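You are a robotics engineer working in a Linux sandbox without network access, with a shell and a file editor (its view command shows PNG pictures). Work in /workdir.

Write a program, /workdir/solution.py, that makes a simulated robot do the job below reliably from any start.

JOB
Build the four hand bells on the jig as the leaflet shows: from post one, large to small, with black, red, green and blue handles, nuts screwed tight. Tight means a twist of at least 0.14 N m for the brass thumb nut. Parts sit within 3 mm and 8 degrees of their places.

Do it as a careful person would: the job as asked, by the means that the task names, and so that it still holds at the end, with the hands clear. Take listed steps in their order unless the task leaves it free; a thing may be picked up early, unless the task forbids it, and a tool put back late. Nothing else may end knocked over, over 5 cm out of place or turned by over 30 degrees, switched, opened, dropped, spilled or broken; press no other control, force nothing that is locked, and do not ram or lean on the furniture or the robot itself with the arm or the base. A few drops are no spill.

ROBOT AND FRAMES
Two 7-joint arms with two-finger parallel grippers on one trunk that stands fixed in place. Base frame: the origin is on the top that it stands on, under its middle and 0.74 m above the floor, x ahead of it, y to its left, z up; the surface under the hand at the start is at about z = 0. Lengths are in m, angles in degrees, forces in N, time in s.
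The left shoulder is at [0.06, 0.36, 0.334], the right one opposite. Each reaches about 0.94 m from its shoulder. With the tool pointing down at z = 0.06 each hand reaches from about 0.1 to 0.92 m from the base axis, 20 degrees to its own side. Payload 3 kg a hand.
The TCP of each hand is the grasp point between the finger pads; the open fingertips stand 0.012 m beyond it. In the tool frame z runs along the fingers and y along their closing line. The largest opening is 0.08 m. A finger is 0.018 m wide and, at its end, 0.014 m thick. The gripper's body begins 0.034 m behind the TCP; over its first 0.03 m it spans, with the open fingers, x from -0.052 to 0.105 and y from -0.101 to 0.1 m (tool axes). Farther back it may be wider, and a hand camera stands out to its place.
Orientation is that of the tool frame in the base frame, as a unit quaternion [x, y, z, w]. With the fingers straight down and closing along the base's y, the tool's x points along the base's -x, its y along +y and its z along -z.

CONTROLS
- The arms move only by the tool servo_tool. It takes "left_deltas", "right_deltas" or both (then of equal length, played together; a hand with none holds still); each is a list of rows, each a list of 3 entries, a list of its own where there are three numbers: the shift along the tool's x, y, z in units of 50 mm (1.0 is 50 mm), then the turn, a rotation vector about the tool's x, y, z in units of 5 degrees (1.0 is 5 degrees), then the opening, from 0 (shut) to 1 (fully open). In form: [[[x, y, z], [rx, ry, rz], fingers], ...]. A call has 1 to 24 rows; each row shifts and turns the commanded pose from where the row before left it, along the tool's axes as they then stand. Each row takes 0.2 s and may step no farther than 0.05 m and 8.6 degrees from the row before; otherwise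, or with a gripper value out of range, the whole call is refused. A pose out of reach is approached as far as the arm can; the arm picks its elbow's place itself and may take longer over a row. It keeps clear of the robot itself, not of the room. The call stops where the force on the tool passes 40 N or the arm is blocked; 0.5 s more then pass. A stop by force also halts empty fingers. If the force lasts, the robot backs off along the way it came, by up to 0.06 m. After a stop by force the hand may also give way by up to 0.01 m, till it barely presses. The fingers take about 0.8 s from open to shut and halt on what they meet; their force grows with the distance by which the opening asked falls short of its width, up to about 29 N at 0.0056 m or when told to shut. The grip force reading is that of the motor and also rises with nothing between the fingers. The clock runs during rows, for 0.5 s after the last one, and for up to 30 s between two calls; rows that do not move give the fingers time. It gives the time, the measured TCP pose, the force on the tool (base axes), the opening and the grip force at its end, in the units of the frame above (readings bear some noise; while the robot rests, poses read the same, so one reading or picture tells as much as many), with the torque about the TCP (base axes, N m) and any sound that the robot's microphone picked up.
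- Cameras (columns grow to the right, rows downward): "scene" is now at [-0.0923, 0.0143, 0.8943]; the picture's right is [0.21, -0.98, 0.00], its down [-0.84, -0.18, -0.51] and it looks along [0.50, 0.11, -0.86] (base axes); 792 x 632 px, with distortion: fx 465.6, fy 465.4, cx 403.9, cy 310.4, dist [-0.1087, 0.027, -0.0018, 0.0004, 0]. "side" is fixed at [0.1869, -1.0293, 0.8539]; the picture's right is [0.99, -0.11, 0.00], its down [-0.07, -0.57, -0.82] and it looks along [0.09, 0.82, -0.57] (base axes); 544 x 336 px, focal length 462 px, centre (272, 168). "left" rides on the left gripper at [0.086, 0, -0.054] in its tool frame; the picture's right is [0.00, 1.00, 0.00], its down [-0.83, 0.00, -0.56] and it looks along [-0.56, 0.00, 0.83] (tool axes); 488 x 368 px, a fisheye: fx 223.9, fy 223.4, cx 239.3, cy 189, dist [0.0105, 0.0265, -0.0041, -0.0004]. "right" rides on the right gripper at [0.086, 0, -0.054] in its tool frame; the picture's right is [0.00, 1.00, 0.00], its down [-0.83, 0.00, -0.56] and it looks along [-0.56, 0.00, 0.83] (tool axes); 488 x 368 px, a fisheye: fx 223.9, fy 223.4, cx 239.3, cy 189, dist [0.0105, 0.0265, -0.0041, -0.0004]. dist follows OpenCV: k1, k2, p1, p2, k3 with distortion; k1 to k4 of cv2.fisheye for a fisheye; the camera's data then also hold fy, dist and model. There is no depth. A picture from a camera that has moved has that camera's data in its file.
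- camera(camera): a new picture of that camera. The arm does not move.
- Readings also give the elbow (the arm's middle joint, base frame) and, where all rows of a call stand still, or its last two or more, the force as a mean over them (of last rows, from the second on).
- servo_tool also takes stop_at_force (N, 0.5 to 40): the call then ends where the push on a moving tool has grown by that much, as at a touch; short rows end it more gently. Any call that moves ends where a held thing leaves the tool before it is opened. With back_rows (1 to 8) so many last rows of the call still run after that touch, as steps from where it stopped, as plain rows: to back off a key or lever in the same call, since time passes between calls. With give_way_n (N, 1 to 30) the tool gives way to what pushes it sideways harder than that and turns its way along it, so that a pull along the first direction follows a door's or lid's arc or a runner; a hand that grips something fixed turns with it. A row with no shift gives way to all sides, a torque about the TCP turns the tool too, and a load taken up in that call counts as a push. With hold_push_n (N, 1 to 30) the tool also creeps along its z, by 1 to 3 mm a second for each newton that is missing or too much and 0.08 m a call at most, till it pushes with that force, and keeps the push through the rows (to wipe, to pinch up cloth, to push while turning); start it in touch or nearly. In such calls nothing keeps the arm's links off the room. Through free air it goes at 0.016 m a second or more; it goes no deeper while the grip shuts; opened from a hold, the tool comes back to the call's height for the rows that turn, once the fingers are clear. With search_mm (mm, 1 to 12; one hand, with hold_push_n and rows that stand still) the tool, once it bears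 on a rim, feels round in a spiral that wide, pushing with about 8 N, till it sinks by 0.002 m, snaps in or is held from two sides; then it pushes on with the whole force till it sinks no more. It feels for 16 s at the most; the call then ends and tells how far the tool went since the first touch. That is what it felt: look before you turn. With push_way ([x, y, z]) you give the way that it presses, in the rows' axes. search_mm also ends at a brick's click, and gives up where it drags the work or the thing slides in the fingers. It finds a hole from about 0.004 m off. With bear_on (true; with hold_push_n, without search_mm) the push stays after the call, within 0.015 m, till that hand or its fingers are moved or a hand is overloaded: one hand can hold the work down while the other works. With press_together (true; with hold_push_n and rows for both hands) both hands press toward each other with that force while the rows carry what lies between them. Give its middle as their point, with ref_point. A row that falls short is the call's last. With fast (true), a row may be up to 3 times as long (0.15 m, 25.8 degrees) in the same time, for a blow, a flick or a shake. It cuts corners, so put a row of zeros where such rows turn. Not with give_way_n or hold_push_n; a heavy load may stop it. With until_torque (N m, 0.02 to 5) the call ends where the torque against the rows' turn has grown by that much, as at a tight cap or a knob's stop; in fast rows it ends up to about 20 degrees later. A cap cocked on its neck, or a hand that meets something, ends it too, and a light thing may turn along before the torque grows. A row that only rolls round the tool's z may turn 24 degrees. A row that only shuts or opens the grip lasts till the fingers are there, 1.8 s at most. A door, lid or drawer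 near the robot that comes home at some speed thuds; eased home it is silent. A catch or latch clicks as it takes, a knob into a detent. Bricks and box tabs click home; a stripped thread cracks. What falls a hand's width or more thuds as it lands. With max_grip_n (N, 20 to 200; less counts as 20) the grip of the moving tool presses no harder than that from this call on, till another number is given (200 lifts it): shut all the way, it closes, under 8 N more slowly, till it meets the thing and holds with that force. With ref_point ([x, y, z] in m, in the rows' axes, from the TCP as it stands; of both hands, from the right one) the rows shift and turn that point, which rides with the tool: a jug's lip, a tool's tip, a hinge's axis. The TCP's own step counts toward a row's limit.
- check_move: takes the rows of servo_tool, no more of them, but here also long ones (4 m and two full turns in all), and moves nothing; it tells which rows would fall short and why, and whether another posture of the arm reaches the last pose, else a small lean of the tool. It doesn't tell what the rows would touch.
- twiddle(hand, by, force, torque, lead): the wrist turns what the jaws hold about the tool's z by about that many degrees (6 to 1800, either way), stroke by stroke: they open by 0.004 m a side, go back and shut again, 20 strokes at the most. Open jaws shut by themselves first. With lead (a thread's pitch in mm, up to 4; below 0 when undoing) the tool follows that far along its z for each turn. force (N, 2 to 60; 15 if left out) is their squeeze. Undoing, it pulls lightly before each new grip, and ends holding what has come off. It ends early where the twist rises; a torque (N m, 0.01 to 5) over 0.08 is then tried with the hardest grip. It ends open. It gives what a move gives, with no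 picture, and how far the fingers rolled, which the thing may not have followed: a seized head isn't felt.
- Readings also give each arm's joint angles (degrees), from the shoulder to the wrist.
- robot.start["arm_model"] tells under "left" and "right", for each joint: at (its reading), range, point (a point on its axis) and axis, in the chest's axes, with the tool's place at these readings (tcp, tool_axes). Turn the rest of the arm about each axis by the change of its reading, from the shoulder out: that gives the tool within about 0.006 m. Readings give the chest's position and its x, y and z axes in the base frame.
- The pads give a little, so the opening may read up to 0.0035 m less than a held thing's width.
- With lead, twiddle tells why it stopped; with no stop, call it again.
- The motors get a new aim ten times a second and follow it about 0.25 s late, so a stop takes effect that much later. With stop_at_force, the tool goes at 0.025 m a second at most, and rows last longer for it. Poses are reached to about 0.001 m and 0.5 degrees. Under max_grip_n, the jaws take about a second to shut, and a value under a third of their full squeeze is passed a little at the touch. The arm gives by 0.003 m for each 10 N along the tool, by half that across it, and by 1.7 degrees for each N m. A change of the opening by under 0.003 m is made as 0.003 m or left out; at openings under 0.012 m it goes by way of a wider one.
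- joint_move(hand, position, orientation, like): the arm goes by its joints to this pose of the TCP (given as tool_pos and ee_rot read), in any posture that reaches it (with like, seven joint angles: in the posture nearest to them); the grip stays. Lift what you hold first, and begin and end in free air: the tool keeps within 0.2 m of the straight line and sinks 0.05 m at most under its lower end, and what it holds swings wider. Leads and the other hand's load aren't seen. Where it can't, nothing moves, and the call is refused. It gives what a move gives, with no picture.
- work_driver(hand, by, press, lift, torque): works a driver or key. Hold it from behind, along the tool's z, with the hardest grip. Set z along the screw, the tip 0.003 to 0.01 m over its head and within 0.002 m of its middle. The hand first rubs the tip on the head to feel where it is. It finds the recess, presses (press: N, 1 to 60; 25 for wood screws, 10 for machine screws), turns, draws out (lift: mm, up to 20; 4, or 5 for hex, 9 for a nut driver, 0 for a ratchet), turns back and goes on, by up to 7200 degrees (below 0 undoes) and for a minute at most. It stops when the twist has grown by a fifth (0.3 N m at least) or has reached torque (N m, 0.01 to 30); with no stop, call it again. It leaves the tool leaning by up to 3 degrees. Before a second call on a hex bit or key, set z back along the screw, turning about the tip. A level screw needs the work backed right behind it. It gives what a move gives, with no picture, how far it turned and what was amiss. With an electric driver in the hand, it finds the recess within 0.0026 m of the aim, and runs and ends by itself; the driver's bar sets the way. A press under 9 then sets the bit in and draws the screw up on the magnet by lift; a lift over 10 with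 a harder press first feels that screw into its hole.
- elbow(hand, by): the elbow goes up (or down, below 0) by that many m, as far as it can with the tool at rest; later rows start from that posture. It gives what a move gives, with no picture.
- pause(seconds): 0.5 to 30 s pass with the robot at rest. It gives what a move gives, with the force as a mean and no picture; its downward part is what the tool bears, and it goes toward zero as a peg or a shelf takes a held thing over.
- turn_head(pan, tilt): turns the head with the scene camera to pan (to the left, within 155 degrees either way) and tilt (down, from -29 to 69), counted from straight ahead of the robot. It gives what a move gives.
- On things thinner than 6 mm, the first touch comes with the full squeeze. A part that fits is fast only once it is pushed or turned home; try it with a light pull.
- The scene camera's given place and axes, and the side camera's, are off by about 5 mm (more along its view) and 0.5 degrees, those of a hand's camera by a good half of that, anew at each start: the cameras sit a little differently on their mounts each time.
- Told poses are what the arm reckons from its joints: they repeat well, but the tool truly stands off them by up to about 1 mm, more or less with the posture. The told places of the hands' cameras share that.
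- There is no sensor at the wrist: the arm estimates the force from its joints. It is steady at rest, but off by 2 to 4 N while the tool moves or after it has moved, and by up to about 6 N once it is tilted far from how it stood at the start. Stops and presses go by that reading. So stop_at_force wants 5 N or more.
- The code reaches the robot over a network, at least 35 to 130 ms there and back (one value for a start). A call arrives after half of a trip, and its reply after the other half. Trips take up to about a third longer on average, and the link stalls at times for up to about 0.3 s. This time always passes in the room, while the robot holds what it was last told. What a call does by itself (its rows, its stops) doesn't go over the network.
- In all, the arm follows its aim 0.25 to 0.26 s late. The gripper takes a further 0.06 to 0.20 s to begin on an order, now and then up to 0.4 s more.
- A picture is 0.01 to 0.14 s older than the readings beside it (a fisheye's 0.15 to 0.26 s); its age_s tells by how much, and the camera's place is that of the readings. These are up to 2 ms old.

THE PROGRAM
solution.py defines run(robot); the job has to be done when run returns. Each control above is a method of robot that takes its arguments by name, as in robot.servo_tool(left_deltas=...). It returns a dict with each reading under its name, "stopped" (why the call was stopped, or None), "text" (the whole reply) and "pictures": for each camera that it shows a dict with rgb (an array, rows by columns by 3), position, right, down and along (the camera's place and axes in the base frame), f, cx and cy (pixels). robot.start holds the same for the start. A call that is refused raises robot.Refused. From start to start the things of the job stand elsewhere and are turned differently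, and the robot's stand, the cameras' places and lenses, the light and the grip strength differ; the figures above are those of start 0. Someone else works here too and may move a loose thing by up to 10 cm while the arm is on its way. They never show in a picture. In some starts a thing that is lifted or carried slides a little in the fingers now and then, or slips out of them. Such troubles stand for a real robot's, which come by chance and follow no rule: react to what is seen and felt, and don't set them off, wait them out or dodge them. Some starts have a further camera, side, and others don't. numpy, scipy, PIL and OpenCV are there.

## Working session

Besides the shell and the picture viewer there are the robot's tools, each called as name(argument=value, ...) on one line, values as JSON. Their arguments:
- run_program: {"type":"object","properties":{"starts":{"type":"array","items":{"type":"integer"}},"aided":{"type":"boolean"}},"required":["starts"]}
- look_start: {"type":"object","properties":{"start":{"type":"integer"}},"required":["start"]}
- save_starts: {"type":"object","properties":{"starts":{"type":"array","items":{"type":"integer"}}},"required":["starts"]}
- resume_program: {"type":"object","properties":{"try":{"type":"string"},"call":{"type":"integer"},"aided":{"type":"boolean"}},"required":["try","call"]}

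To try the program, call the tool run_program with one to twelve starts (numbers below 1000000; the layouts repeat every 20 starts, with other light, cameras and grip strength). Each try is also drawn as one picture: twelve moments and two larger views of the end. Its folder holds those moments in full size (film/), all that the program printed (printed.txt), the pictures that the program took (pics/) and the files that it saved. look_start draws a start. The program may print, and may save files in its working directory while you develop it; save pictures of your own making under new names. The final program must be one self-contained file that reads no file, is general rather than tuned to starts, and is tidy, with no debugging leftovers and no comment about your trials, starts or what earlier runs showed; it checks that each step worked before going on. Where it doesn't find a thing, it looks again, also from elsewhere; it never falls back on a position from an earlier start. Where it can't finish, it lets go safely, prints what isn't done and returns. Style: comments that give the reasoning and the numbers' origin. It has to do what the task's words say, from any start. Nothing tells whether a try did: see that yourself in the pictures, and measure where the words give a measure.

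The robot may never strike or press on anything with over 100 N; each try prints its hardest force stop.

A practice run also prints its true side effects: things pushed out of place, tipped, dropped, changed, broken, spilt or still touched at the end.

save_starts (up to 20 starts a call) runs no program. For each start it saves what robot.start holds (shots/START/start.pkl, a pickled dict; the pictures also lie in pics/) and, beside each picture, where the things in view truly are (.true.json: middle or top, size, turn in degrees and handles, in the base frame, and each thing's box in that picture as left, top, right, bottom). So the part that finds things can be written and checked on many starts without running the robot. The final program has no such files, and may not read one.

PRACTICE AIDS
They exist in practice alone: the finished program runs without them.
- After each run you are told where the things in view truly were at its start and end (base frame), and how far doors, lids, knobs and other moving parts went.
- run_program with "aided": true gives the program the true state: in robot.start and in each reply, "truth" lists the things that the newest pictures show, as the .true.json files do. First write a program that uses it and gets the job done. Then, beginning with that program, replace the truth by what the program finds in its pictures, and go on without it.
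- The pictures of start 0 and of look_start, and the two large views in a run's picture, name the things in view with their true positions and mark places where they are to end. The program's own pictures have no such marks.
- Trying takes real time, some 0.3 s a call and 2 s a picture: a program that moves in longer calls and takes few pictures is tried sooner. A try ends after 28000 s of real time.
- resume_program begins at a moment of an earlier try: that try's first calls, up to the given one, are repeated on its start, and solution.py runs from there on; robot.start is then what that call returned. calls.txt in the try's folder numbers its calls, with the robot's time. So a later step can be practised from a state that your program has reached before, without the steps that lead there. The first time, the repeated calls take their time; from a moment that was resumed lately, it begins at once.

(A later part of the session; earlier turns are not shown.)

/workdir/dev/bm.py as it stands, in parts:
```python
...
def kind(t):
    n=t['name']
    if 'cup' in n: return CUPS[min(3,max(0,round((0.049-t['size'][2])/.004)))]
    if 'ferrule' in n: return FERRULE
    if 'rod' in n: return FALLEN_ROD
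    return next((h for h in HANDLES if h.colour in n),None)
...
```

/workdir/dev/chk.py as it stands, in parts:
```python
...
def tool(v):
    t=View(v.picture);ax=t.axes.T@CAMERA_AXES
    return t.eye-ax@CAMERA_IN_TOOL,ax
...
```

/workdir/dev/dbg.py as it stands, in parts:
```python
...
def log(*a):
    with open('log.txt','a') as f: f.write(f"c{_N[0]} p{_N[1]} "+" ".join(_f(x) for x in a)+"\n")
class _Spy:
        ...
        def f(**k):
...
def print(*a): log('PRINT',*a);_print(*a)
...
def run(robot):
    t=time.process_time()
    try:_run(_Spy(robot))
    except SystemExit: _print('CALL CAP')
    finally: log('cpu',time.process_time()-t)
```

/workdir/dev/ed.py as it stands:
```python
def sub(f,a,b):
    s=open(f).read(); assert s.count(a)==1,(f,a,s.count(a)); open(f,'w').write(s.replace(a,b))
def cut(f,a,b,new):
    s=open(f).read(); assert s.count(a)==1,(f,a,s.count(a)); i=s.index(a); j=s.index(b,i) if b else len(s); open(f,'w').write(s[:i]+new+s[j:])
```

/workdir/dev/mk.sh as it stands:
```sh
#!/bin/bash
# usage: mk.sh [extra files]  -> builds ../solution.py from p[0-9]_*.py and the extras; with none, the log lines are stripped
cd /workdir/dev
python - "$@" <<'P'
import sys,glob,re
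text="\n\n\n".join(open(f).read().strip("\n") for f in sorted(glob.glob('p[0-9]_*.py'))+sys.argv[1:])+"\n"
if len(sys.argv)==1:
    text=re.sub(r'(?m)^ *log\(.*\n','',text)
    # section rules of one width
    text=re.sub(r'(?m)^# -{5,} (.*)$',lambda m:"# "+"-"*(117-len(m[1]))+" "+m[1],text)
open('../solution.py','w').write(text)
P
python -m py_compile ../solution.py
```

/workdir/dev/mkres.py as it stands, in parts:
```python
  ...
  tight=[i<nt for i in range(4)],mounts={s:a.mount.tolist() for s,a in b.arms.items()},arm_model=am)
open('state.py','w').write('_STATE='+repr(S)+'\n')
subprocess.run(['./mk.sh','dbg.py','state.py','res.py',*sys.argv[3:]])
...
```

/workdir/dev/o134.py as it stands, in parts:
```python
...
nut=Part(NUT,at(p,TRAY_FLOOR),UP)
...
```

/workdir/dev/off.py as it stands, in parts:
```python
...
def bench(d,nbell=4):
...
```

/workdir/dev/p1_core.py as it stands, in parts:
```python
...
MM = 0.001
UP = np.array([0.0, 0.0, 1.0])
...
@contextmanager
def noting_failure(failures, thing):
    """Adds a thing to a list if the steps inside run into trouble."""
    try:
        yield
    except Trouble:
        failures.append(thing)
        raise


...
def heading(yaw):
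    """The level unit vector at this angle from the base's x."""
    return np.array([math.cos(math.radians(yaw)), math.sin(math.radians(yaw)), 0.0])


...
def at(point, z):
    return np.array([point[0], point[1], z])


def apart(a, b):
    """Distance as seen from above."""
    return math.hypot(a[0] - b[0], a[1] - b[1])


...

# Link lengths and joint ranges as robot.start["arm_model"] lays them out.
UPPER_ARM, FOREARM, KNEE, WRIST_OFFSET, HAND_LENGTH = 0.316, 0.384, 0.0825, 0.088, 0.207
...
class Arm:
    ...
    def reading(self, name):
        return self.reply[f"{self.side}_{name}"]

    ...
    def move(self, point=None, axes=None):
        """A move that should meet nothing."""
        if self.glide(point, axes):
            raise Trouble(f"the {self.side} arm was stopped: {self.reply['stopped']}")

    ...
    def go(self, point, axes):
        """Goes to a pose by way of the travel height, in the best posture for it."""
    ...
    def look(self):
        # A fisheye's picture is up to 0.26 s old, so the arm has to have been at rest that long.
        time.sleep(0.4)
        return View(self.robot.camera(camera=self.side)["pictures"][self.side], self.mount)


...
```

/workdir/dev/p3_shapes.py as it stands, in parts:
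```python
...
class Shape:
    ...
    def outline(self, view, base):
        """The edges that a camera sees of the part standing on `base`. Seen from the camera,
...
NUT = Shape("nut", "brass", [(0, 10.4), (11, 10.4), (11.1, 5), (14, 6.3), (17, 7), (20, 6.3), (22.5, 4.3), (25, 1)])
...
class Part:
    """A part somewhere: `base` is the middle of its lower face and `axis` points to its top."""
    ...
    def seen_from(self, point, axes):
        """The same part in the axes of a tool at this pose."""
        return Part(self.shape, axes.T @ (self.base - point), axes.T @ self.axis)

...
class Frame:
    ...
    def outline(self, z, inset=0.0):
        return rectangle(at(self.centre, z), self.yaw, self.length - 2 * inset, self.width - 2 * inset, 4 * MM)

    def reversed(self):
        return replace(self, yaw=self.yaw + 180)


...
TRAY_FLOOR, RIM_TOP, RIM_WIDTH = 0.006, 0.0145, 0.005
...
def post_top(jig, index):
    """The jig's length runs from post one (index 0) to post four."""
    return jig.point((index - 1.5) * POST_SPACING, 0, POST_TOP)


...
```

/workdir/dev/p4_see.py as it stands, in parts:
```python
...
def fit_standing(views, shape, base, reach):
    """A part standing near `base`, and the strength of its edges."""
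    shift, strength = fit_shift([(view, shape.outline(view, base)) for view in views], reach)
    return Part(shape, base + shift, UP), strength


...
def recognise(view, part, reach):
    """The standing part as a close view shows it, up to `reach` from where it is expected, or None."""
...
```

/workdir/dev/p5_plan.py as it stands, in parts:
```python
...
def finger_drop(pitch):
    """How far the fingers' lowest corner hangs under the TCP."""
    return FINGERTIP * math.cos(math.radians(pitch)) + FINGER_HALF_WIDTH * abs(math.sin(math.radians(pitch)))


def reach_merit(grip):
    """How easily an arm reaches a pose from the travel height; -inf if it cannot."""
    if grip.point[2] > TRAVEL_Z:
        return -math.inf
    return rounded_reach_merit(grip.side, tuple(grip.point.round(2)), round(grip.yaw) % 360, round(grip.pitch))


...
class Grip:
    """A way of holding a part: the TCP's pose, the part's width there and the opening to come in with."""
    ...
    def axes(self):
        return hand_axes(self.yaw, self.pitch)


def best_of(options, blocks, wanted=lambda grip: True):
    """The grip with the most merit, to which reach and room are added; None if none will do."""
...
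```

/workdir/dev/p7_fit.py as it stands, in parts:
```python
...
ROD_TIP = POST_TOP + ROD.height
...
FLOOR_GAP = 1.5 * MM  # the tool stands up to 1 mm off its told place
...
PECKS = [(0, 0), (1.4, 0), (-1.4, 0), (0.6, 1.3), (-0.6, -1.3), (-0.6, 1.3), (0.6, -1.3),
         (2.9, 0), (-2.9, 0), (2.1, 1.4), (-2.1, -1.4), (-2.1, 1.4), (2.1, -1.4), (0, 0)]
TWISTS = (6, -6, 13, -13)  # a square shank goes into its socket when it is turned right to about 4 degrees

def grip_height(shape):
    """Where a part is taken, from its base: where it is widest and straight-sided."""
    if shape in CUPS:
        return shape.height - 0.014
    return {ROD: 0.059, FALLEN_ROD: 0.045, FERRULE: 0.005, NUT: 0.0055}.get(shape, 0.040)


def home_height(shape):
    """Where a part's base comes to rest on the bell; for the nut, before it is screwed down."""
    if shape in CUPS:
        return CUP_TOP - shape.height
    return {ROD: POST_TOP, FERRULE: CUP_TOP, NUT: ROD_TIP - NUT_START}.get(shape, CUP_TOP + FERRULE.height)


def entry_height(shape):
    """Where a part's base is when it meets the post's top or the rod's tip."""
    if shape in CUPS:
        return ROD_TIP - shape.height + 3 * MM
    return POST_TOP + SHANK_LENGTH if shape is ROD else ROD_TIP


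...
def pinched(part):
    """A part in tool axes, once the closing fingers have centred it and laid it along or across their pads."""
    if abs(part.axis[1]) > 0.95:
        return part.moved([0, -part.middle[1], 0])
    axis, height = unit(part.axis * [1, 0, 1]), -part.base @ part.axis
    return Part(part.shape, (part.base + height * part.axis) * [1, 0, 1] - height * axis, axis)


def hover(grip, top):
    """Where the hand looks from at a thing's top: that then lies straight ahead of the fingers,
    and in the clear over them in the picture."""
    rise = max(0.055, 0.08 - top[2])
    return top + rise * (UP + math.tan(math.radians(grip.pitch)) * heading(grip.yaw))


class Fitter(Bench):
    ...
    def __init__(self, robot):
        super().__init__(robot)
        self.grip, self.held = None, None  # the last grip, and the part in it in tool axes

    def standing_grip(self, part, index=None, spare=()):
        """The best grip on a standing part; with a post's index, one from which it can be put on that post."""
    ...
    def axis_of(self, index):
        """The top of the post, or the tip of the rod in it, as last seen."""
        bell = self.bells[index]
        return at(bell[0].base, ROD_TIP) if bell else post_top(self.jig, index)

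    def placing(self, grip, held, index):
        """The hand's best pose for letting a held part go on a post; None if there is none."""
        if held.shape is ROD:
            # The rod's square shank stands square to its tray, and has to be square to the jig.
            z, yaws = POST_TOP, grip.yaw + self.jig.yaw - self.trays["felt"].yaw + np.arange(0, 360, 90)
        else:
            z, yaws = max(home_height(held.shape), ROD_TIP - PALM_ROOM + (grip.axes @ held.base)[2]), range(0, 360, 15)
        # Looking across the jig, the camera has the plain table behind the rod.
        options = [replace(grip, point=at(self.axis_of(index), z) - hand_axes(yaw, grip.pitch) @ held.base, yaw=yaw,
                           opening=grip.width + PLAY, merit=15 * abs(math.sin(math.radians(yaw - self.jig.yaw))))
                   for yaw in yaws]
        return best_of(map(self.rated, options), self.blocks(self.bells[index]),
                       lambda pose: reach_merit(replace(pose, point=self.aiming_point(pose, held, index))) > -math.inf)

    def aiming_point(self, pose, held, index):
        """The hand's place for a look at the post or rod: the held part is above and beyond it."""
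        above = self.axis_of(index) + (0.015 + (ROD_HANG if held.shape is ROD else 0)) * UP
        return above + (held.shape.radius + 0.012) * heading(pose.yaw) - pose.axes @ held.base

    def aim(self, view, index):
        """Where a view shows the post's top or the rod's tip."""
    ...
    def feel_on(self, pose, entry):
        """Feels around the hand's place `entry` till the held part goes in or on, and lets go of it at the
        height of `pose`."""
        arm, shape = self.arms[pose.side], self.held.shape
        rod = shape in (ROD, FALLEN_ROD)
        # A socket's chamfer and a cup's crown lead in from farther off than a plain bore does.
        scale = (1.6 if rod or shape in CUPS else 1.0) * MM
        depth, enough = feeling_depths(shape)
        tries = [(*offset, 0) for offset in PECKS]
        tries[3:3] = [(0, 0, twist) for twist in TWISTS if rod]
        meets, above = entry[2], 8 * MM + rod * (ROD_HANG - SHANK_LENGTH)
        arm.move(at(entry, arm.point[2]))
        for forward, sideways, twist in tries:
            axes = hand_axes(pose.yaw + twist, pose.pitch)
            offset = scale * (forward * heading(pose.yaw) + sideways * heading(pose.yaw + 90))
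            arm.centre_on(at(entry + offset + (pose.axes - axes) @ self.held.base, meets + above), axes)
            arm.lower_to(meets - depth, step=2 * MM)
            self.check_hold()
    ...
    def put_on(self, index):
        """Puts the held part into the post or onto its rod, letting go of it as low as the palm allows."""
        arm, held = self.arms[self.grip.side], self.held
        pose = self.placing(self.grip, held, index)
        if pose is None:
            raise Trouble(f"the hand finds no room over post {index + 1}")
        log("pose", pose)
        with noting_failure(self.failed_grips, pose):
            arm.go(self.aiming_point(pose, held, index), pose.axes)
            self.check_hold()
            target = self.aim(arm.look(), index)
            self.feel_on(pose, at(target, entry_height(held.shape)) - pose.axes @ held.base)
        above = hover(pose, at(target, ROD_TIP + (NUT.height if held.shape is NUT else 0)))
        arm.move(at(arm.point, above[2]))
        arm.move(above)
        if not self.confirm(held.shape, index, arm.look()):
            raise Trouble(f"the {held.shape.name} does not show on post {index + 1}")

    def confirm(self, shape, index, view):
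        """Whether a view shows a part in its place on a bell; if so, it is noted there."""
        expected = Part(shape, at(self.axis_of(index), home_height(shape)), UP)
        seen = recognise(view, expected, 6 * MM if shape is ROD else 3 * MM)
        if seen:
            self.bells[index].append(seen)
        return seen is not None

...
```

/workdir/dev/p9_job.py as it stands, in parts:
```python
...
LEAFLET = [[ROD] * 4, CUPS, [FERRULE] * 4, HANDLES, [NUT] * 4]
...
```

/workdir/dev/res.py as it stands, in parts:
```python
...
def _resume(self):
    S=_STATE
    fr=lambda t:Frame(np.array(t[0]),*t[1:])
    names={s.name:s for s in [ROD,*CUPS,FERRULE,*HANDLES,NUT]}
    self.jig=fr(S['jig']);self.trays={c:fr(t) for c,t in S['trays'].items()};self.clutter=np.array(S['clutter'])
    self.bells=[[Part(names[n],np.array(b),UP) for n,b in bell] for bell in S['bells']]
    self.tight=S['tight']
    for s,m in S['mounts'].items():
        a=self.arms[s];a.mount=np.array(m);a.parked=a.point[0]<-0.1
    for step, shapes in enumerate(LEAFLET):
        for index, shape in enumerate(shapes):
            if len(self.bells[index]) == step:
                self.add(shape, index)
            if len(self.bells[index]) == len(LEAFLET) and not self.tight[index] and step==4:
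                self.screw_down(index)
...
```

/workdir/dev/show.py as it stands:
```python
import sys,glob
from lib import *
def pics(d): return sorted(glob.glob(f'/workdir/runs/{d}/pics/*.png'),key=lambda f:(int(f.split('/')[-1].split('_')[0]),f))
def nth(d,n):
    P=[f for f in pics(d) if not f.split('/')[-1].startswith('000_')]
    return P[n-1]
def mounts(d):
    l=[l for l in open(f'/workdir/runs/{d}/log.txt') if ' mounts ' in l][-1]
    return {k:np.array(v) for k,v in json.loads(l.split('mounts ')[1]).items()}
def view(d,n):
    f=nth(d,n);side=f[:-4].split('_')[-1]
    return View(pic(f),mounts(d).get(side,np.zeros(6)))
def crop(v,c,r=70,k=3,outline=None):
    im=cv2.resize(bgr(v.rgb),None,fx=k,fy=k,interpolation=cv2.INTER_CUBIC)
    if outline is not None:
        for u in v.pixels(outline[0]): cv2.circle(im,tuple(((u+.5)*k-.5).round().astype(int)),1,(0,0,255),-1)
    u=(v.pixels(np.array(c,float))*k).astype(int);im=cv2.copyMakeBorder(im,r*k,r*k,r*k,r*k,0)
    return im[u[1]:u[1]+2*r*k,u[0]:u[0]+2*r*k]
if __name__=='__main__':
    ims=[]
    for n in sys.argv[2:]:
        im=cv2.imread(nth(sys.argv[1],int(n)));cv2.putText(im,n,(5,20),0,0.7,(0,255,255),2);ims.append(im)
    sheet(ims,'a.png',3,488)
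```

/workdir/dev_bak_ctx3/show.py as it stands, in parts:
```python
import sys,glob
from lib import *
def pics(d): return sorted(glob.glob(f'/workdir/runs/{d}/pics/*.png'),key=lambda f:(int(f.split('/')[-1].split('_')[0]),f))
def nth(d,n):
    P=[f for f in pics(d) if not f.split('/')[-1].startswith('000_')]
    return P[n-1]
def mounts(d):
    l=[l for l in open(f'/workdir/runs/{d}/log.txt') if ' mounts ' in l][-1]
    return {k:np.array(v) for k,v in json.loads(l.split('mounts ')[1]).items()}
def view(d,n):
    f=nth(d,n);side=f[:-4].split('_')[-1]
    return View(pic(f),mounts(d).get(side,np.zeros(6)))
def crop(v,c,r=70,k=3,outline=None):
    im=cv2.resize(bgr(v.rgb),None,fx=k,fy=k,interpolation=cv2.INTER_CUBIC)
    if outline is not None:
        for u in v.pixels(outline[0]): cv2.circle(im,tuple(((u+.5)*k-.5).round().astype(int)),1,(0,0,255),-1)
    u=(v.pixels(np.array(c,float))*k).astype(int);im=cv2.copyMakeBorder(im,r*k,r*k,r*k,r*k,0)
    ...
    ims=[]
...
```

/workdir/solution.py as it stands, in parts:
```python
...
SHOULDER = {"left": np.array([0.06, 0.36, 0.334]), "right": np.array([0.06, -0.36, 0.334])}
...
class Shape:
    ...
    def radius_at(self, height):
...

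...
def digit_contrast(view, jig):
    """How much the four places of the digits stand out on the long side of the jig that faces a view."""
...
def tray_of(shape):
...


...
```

```bash
cd /workdir/dev; python - <<'E'
from ed import sub
sub('p1_core.py','''def noting_failure(failures, thing):
    """Adds a thing to a list if the steps inside run into trouble."""
    try:
        yield
    except Trouble:''','''def noting_failure(failures, thing, kind=Trouble):
    """Adds a thing to a list if the steps inside run into trouble of this kind."""
    try:
        yield
    except kind:''')
sub('p7_fit.py','''TWISTS = (6,''','''# A nut catches the thread as soon as it is on, and would lift the whole bell if it were raised again.
# So it is first touched down beside its bore, which tells how low it really hangs in the fingers.
GAUGE = (0, 4)
TWISTS = (6,''')
sub('p7_fit.py','''        tries = [(*offset, 0) for offset in PECKS]
''','''        tries = [(*offset, 0) for offset in ([GAUGE, *PECKS] if shape is NUT else PECKS)]
''')
sub('p7_fit.py','''# the last grip, and the part in it in tool axes
''','''# the last grip, and the part in it in tool axes
        self.barred = []  # the ways (shape, post, side, yaw, pitch) to a post that an arm turned out not to have
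''')
sub('p7_fit.py','''                   for yaw in yaws]
        return best_of(map(self.rated, options), self.blocks(self.bells[index]),
                       lambda pose: reach_merit(replace(pose, point=self.aiming_point(pose, held, index))) > -math.inf)
''','''                   for yaw in yaws if (held.shape, index, grip.side, yaw, grip.pitch) not in self.barred]
        blocks = self.blocks(self.bells[index])
        return best_of(map(self.rated, options), blocks,
                       lambda pose: best_of([replace(pose, point=self.aiming_point(pose, held, index))], blocks))
''')
sub('p7_fit.py','''            arm.go(self.aiming_point(pose, held, index), pose.axes)
''','''            with noting_failure(self.barred, (held.shape, index, pose.side, pose.yaw, pose.pitch), Short):
                arm.go(self.aiming_point(pose, held, index), pose.axes)
''')
E
./mk.sh; grep -n "class Shape" -B1 -A6 p3_shapes.py; python o134.py | sed -n '9,22p' | cut -c1-150
cat > mk136.py <<'E'
from off import *
from chk import tool
import subprocess
d='050_start136'
b=bench(d)
if apart(post_top(b.jig,3),(0.139,0.193))>0.05: b.jig=b.jig.reversed()
for i in range(4): b.bells[i]=[Part(s[i],at(post_top(b.jig,i),home_height(s[i])),UP) for s in LEAFLET[:4 if i==3 else 5]]
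v=b.V(169);p,ax=tool(v)
guess=Part(NUT,at(p-0.08*math.tan(math.radians(15))*heading(15)*(0.055/0.08),TRAY_FLOOR),UP)
seen=recognise(v,guess,6*MM);print(guess.base,seen.base)
print('aim',b.aim(b.V(170),3),b.axis_of(3))
fr=lambda f:[f.centre.round(5).tolist(),float(f.yaw),f.length,f.width]
S=dict(jig=fr(b.jig),trays={c:fr(t) for c,t in b.trays.items()},clutter=b.clutter.round(4).tolist(),bells=[[(p.shape.name,p.base.round(5).tolist()) for p in bell] for bell in b.bells],
  tight=[True,True,True,False],mounts={s:a.mount.tolist() for s,a in b.arms.items()},arm_model=b.robot.start['arm_model'],nut=seen.base.tolist())
open('state.py','w').write('_STATE='+repr(S)+'\n')
t=open('res.py').read().replace("    for step, shapes in enumerate(LEAFLET):","""    nut=Part(NUT,np.array(S['nut']),UP);self.arms['right'].opening=0
    self.grip=Grip('right',nut.base+(finger_drop(15)+FLOOR_GAP)*UP,15,15,0.0208,0.0328)
    self.held=held=pinched(nut.seen_from(self.grip.point,self.grip.axes))
    pose=replace(self.grip,yaw=345);pose=replace(pose,point=at(self.axis_of(3),home_height(NUT))-pose.axes@held.base)
    arm=self.arms['right'];log('here',arm.point,self.aiming_point(pose,held,3),arm.reading('finger_gap'));arm.axes=pose.axes
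    try:
        target=self.aim(arm.look(),3)
        self.feel_on(pose, at(target, entry_height(held.shape)) - pose.axes @ held.base)
        above = hover(pose, at(target, ROD_TIP + NUT.height));arm.move(at(arm.point, above[2]));arm.move(above)
        log('confirm',self.confirm(NUT,3,arm.look()))
    except Trouble as e:
        print(e);arm.look();return
    for step, shapes in enumerate(LEAFLET):""",1)
open('res136.py','w').write(t)
subprocess.run(['./mk.sh','dbg.py','state.py','res136.py'])
E
python mk136.py
```

```text
2-
3:class Shape:
4-    """A turned part. `profile` lists (height, radius) in mm; `rings` the circles on it that show
5-    from above, such as its bore."""
6-
7-    def __init__(self, name, colour, profile, rings=()):
8-        self.name, self.colour = name, colour
9-        self.profile = np.array(profile, float) * MM
pick [ 0.34 -0.06  0.09] 0 0
left 0
left 15
left 30
left 45 0:95 15:89 300:68 315:69 345:80
left -15
left -25
right 0 105:63[0.22 0.32 0.18] 120:79[0.21 0.32 0.18] 135:78[0.21 0.32 0.18] 150:78[0.2  0.31 0.18] 165:78[0.2  0.31 0.18]
right 15 0:78[0.25 0.3  0.18]
right 30 0:99[0.25 0.3  0.18] 15:82[0.24 0.31 0.18] 270:73[0.22 0.28 0.18] 285:44[0.23 0.28 0.18] 300:60[0.23 0.28 0.18] 315:76[0.24 0.29 0.18] 330:76
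right 45 0:105[0.25 0.3  0.18] 300:84[0.23 0.28 0.18] 315:80[0.24 0.29 0.18] 345:86[0.24 0.3  0.18]
right -15 105:91[0.22 0.32 0.18] 120:105[0.21 0.32 0.18] 135:105[0.21 0.32 0.18] 150:101[0.2  0.31 0.18] 165:101[0.2  0.31 0.18] 180:100[0.2  0.3  0.1
right -25 90:79[0.22 0.32 0.18] 105:89[0.22 0.32 0.18] 120:105[0.21 0.32 0.18] 135:97[0.21 0.32 0.18] 150:92[0.2  0.31 0.18] 165:92[0.2  0.31 0.18] 18
<right [343.3 -57.   21.4] y0 p15 o12 m111 rFalse>
[ 0.33 -0.22  0.01] [ 0.33 -0.22  0.01]
aim [0.14 0.19 0.15] [0.14 0.19 0.15]
```

resume_program(try="050_start136", call=1149)

```text
start 136: the program ran to its end; ended at 2502 s after 13 calls; force stops 0; side effects: none; picture: runs/051_start136/film.png
truly, at the start (base frame, m): hand bell jig middle [0.214, 0.103, 0.035], turned 130.0 degrees; clapper rod middle [0.43, 0.47, 0.078], turned -90.0 degrees; bell cup middle [0.35, 0.32, 0.031], turned -109.0 degrees; copper ferrule middle [0.301, -0.14, 0.011], turned 127.0 degrees; black bell handle middle [0.421, -0.181, 0.032], turned -24.0 degrees; clapper rod middle [0.43, 0.42, 0.078], turned -90.0 degrees; bell cup middle [0.238, 0.463, 0.029], turned -95.0 degrees; copper ferrule middle [0.333, -0.185, 0.011], turned -70.0 degrees; red bell handle middle [0.402, -0.093, 0.026], turned 120.0 degrees; clapper rod middle [0.43, 0.37, 0.078], turned -90.0 degrees; bell cup middle [0.375, 0.41, 0.027], turned 19.0 degrees; copper ferrule middle [0.287, -0.27, 0.011], turned 151.0 degrees; green bell handle middle [0.284, -0.35, 0.026], turned -131.0 degrees; clapper rod middle [0.43, 0.32, 0.078], turned -90.0 degrees; bell cup middle [0.241, 0.327, 0.025], turned 135.0 degrees; copper ferrule middle [0.342, -0.288, 0.011], turned 123.0 degrees
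truly, at the end (base frame, m): hand bell jig middle [0.214, 0.103, 0.035], turned 130.0 degrees; clapper rod middle [0.14, 0.193, 0.102], turned -141.0 degrees; bell cup middle [0.288, 0.013, 0.05], turned 107.0 degrees; copper ferrule middle [0.239, 0.073, 0.08], turned 102.0 degrees; black bell handle middle [0.289, 0.012, 0.111], turned 5.0 degrees; clapper rod middle [0.189, 0.133, 0.102], turned -55.0 degrees; bell cup middle [0.238, 0.073, 0.053], turned -53.0 degrees; copper ferrule middle [0.288, 0.013, 0.08], turned -139.0 degrees; red bell handle middle [0.239, 0.072, 0.111], turned 90.0 degrees; clapper rod middle [0.239, 0.073, 0.102], turned -55.0 degrees; bell cup middle [0.19, 0.133, 0.055], turned -61.0 degrees; copper ferrule middle [0.19, 0.133, 0.08], turned 162.0 degrees; green bell handle middle [0.189, 0.134, 0.111], turned 98.0 degrees; clapper rod middle [0.288, 0.013, 0.102], turned 36.0 degrees; bell cup middle [0.14, 0.193, 0.057], turned 147.0 degrees; copper ferrule middle [0.14, 0.193, 0.08], turned 74.0 degrees
HARD PRESS 38 N
the nut slipped out of the fingers
Not done: bell 4 lacks: nut
```

```bash
cd /workdir/runs/051_start136; ls . pics | tail -n 12; cat log.txt; tail -n 16 calls.txt; cat printed.txt
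```

```text
log.txt
pics
printed.txt
solution.py

pics:
1223_right.json
1223_right.png
1224_right.json
1224_right.png
1229_right.json
1229_right.png
c0 p0 here (160.8,187.0,176.9) (161.7,187.1,177.4) 0.0000
c1 p1 aim 3 (140.1,192.9,147.0) (0.6,-0.5,0.0) 0.4532
c2 p1 HARD servo_tool 38 N None
c5 p1 STOP servo_tool stopped in row 8 (right hand): touch l
c5 p1 PRINT the nut slipped out of the fingers
c13 p2 PRINT Not done: bell 4 lacks: nut
c13 p2 cpu 0.1291
1147 2479.6 s joint_move
1148 2480.8 s servo_tool
1149 2481.3 s camera
1150 2481.8 s camera
1151 2482.7 s servo_tool
1152 2483.5 s servo_tool
1153 2484.3 s servo_tool
1154 2486.7 s servo_tool
1155 2487.2 s camera
1156 2488.4 s servo_tool
1157 2491.5 s joint_move
1158 2493.6 s joint_move
1159 2494.9 s joint_move
1160 2498.0 s joint_move
1161 2500.6 s joint_move
1162 2502.1 s servo_tool
HARD PRESS 38 N
the nut slipped out of the fingers
Not done: bell 4 lacks: nut
```

```bash
cd /workdir/dev; python - <<'E'
import cv2,numpy as np,glob
P=sorted(glob.glob('/workdir/runs/051_start136/pics/*.png'));print([p.split('/')[-1] for p in P])
ims=[cv2.imread(p) for p in P[-3:]]
cv2.imwrite('a.png',np.hstack(ims))
E
```

```text
['1223_right.png', '1224_right.png', '1229_right.png']
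```

View /workdir/dev/a.png

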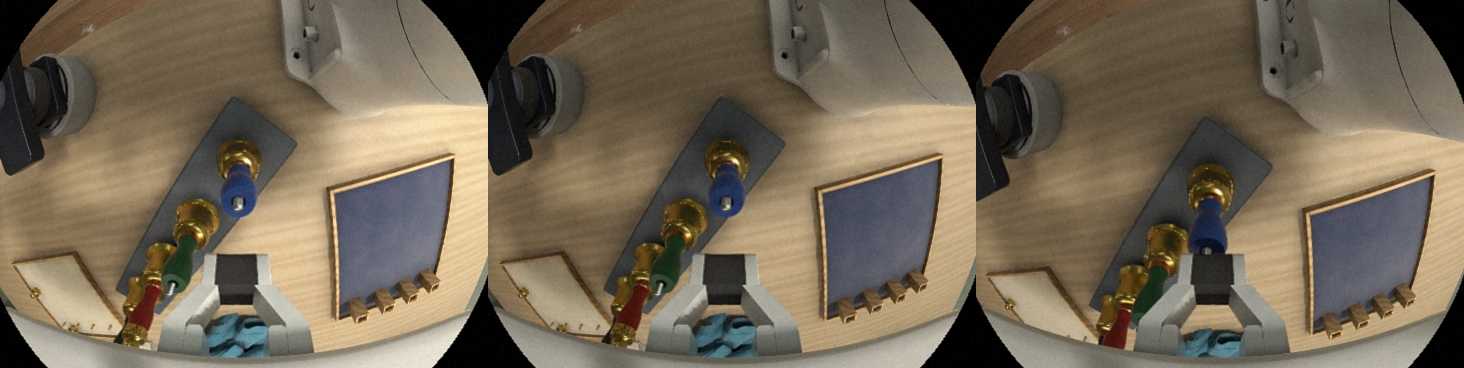

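```bash
cd /workdir/dev; cat > n136.py <<'E'
from off import *
from chk import tool
d='050_start136';b=bench(d)
if apart(post_top(b.jig,3),(0.139,0.193))>0.05: b.jig=b.jig.reversed()
ims=[]
for n in range(135,172):
    v=b.V(n);p,ax=tool(v);pitch=math.degrees(math.asin(-ax[2,0]*-1))
    i=min(range(4),key=lambda i:apart(p,post_top(b.jig,i)))
    if apart(p,post_top(b.jig,i))<0.035 and 0.165<p[2]<0.185:
        base=p-(finger_drop(abs(pitch))+FLOOR_GAP)*UP
        best=max(((fit_standing([v],NUT,base+dz*MM*UP,1*MM)[1],dz) for dz in np.arange(-6,6.1,1)))
        print(n,'post',i+1,p.round(4).tolist(),'pitch',round(pitch),'best dz',best)
        im=cv2.resize(crop(v,base+0.008*UP,48,6,NUT.outline(v,base)),(380,380));cv2.putText(im,str(n),(5,20),0,0.7,(0,255,255),2);ims.append(im)
while len(ims)%4: ims.append(ims[0]*0)
cv2.imwrite('a.png',np.vstack([np.hstack(ims[i:i+4]) for i in range(0,len(ims),4)]))
E
python n136.py
```

```text
153 post 3 [0.2054, 0.1491, 0.1782] pitch 15 best dz (np.float64(0.7541517350531134), np.float64(0.0))
170 post 4 [0.161, 0.1866, 0.1783] pitch 15 best dz (np.float64(0.7784398938268488), np.float64(-6.0))
171 post 4 [0.1608, 0.1986, 0.1788] pitch 15 best dz (np.float64(0.7048393256377498), np.float64(-3.0))
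```

View /workdir/dev/a.png

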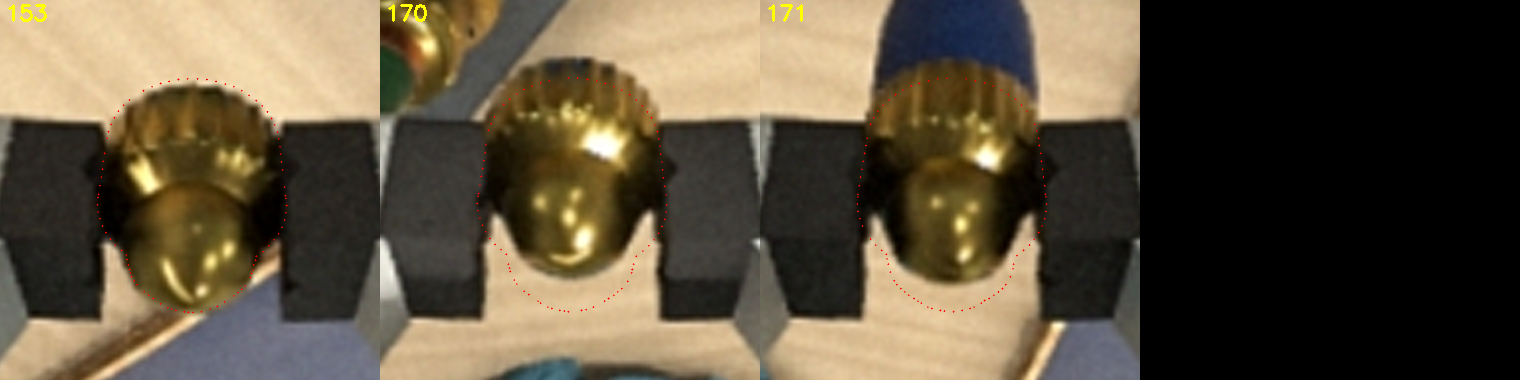

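```bash
cd /workdir/dev; ./mk.sh; cat > lay2.py <<'E'
from off import *
import sys
d=sys.argv[1];b=bench(d)
c=[digit_contrast(b.V(n),b.jig) for n in (10,11)]
e=b.V(10 if c[0]>c[1] else 11).eye
# the digits' side is seen toward yaw+90
if (b.jig.centre-e)@heading(b.jig.yaw+90)<0: b.jig=b.jig.reversed()
out=[]
for step,shapes in enumerate(LEAFLET):
  for i,shape in enumerate(shapes):
    if i in (1,2): continue
    for k in range(4): b.bells[k]=[Part(s[k],at(post_top(b.jig,k),home_height(s[k])),UP) for s in LEAFLET[:step+(k<i)]]
    part=Part(shape,at(b.trays[tray_of(shape)].centre,TRAY_FLOOR),UP);h=grip_height(shape);w=2*shape.radius_at(h);ok=[]
    for side in SHOULDER:
      for pitch in (0,15,30,45,-15,-25):
        g=Grip(side,part.base+max(h,finger_drop(pitch)+FLOOR_GAP)*UP,b.trays['felt'].yaw,pitch,w,w+0.012)
        if any(reach_merit(replace(g,yaw=y))>-1e9 for y in range(0,360,30)):
            r=b.placing(g,part.seen_from(g.point,g.axes),i)
            if r: ok.append(r.merit)
    out.append(f"{shape.name.split()[-1][:3]}{i+1}:{len(ok)}/{max(ok,default=0):.0f}")
print(d,*out)
E
ls ../runs | grep -E "^0(47|48|49|50)_" | xargs -P 4 -n 1 timeout 400 python lay2.py; nproc; awk 'length>120' ../solution.py; diff <(cat old/v12/p7_fit.py) p7_fit.py
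```

```text
047_start111 rod1:3/120 rod4:6/112 cup1:3/119 cup4:6/120 fer1:8/119 fer4:12/120 han1:8/119 han4:12/120 nut1:9/120 nut4:12/120
047_start101 rod1:4/120 rod4:6/110 cup1:3/119 cup4:6/119 fer1:8/119 fer4:12/119 han1:8/119 han4:12/119 nut1:9/120 nut4:12/120
047_start106 rod1:3/120 rod4:5/110 cup1:3/120 cup4:5/119 fer1:9/120 fer4:12/119 han1:9/120 han4:12/119 nut1:10/120 nut4:12/120
047_start117 rod1:6/120 rod4:5/110 cup1:6/120 cup4:5/119 fer1:12/120 fer4:10/119 han1:12/120 han4:10/119 nut1:12/120 nut4:11/120
047_start125 rod1:3/120 rod4:5/110 cup1:3/119 cup4:5/119 fer1:9/119 fer4:12/119 han1:8/119 han4:12/119 nut1:9/120 nut4:12/120
048_start109 rod1:3/120 rod4:5/110 cup1:3/119 cup4:5/119 fer1:9/119 fer4:12/119 han1:8/119 han4:12/119 nut1:9/120 nut4:12/120
048_start110 rod1:7/120 rod4:10/110 cup1:7/113 cup4:10/120 fer1:7/113 fer4:11/120 han1:7/115 han4:11/120 nut1:7/120 nut4:11/120
048_start115 rod1:10/120 rod4:6/110 cup1:10/119 cup4:7/120 fer1:11/119 fer4:8/120 han1:11/119 han4:8/120 nut1:11/120 nut4:7/120
048_start118 rod1:5/120 rod4:2/110 cup1:5/120 cup4:2/119 fer1:12/120 fer4:8/119 han1:12/120 han4:9/119 nut1:12/120 nut4:8/120
048_start119 rod1:3/120 rod4:5/110 cup1:3/119 cup4:5/119 fer1:8/119 fer4:12/119 han1:8/119 han4:12/119 nut1:9/120 nut4:12/120
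049_start120 rod1:3/120 rod4:5/110 cup1:3/120 cup4:5/119 fer1:9/120 fer4:12/119 han1:8/120 han4:12/119 nut1:9/120 nut4:12/120
049_start122 rod1:3/120 rod4:5/110 cup1:3/119 cup4:5/120 fer1:8/119 fer4:12/120 han1:8/119 han4:12/120 nut1:10/120 nut4:12/120
049_start123 rod1:3/120 rod4:6/112 cup1:3/119 cup4:6/120 fer1:9/119 fer4:12/120 han1:9/119 han4:12/120 nut1:9/120 nut4:12/120
049_start124 rod1:3/120 rod4:5/110 cup1:3/119 cup4:5/119 fer1:8/119 fer4:12/119 han1:8/119 han4:12/119 nut1:9/120 nut4:12/120
050_start128 rod1:10/120 rod4:6/110 cup1:10/119 cup4:7/120 fer1:11/119 fer4:7/120 han1:11/119 han4:7/120 nut1:11/120 nut4:7/120
049_start127 rod1:3/120 rod4:5/110 cup1:3/119 cup4:5/119 fer1:8/119 fer4:12/119 han1:8/119 han4:12/119 nut1:10/120 nut4:12/120
050_start132 rod1:3/120 rod4:6/112 cup1:3/119 cup4:6/119 fer1:8/119 fer4:12/119 han1:8/119 han4:12/119 nut1:10/120 nut4:12/120
050_start133 rod1:10/120 rod4:10/110 cup1:10/119 cup4:9/120 fer1:11/119 fer4:11/120 han1:11/119 han4:12/120 nut1:11/120 nut4:12/120
050_start134 rod1:6/120 rod4:1/101 cup1:6/120 cup4:1/101 fer1:12/120 fer4:6/113 han1:12/120 han4:6/112 nut1:12/120 nut4:6/120
050_start136 rod1:10/120 rod4:2/79 cup1:10/120 cup4:4/103 fer1:12/120 fer4:5/103 han1:12/120 han4:6/110 nut1:12/120 nut4:8/114
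2
12a13,15
> # A nut catches the thread as soon as it is on, and would lift the whole bell if it were raised again.
> # So it is first touched down beside its bore, which tells how low it really hangs in the fingers.
> GAUGE = (0, 4)
65a69
>         self.barred = []  # the ways (shape, post, side, yaw, pitch) to a post that an arm turned out not to have
155,157c159,162
<                    for yaw in yaws]
<         return best_of(map(self.rated, options), self.blocks(self.bells[index]),
<                        lambda pose: reach_merit(replace(pose, point=self.aiming_point(pose, held, index))) > -math.inf)
---
>                    for yaw in yaws if (held.shape, index, grip.side, yaw, grip.pitch) not in self.barred]
>         blocks = self.blocks(self.bells[index])
>         return best_of(map(self.rated, options), blocks,
>                        lambda pose: best_of([replace(pose, point=self.aiming_point(pose, held, index))], blocks))
186c191
<         tries = [(*offset, 0) for offset in PECKS]
---
>         tries = [(*offset, 0) for offset in ([GAUGE, *PECKS] if shape is NUT else PECKS)]
217c222,223
<             arm.go(self.aiming_point(pose, held, index), pose.axes)
---
>             with noting_failure(self.barred, (held.shape, index, pose.side, pose.yaw, pose.pitch), Short):
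>                 arm.go(self.aiming_point(pose, held, index), pose.axes)
```

```bash
cd /workdir/dev; python - <<'E'
from ed import sub
sub('p7_fit.py','''for yaw in yaws if (held.shape, index, grip.side, yaw, grip.pitch) not in self.barred]''','''for yaw in yaws if self.shortfalls.count((held.shape, index, grip.side, yaw, grip.pitch)) < 2]''')
sub('p7_fit.py','''        self.barred = []  # the ways (shape, post, side, yaw, pitch) to a post that an arm turned out not to have
''','''        self.shortfalls = []  # (shape, post, side, yaw, pitch) for each time that a hand did not get to a post
''')
sub('p7_fit.py','noting_failure(self.barred,','noting_failure(self.shortfalls,')
sub('p7_fit.py','''        """The hand's best pose for letting a held part go on a post; None if there is none."""''','''        """The hand's best pose for letting a held part go on a post; None if there is none. It needs room
        for the look beforehand as well, and a pose that the arm has twice not got to is given up."""''')
E
./mk.sh; awk 'length>120' ../solution.py; python o134.py | sed -n '22p'; grep -c "log(" ../solution.py; md5sum ../solution.py; mkdir -p old/v13; cp p[0-9]_*.py ../solution.py old/v13/
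```

```text
<right [343.3 -57.   21.4] y0 p15 o12 m111 rFalse>
2
bdf8860b305c64e4ae8c356f576b9fc4  ../solution.py
```

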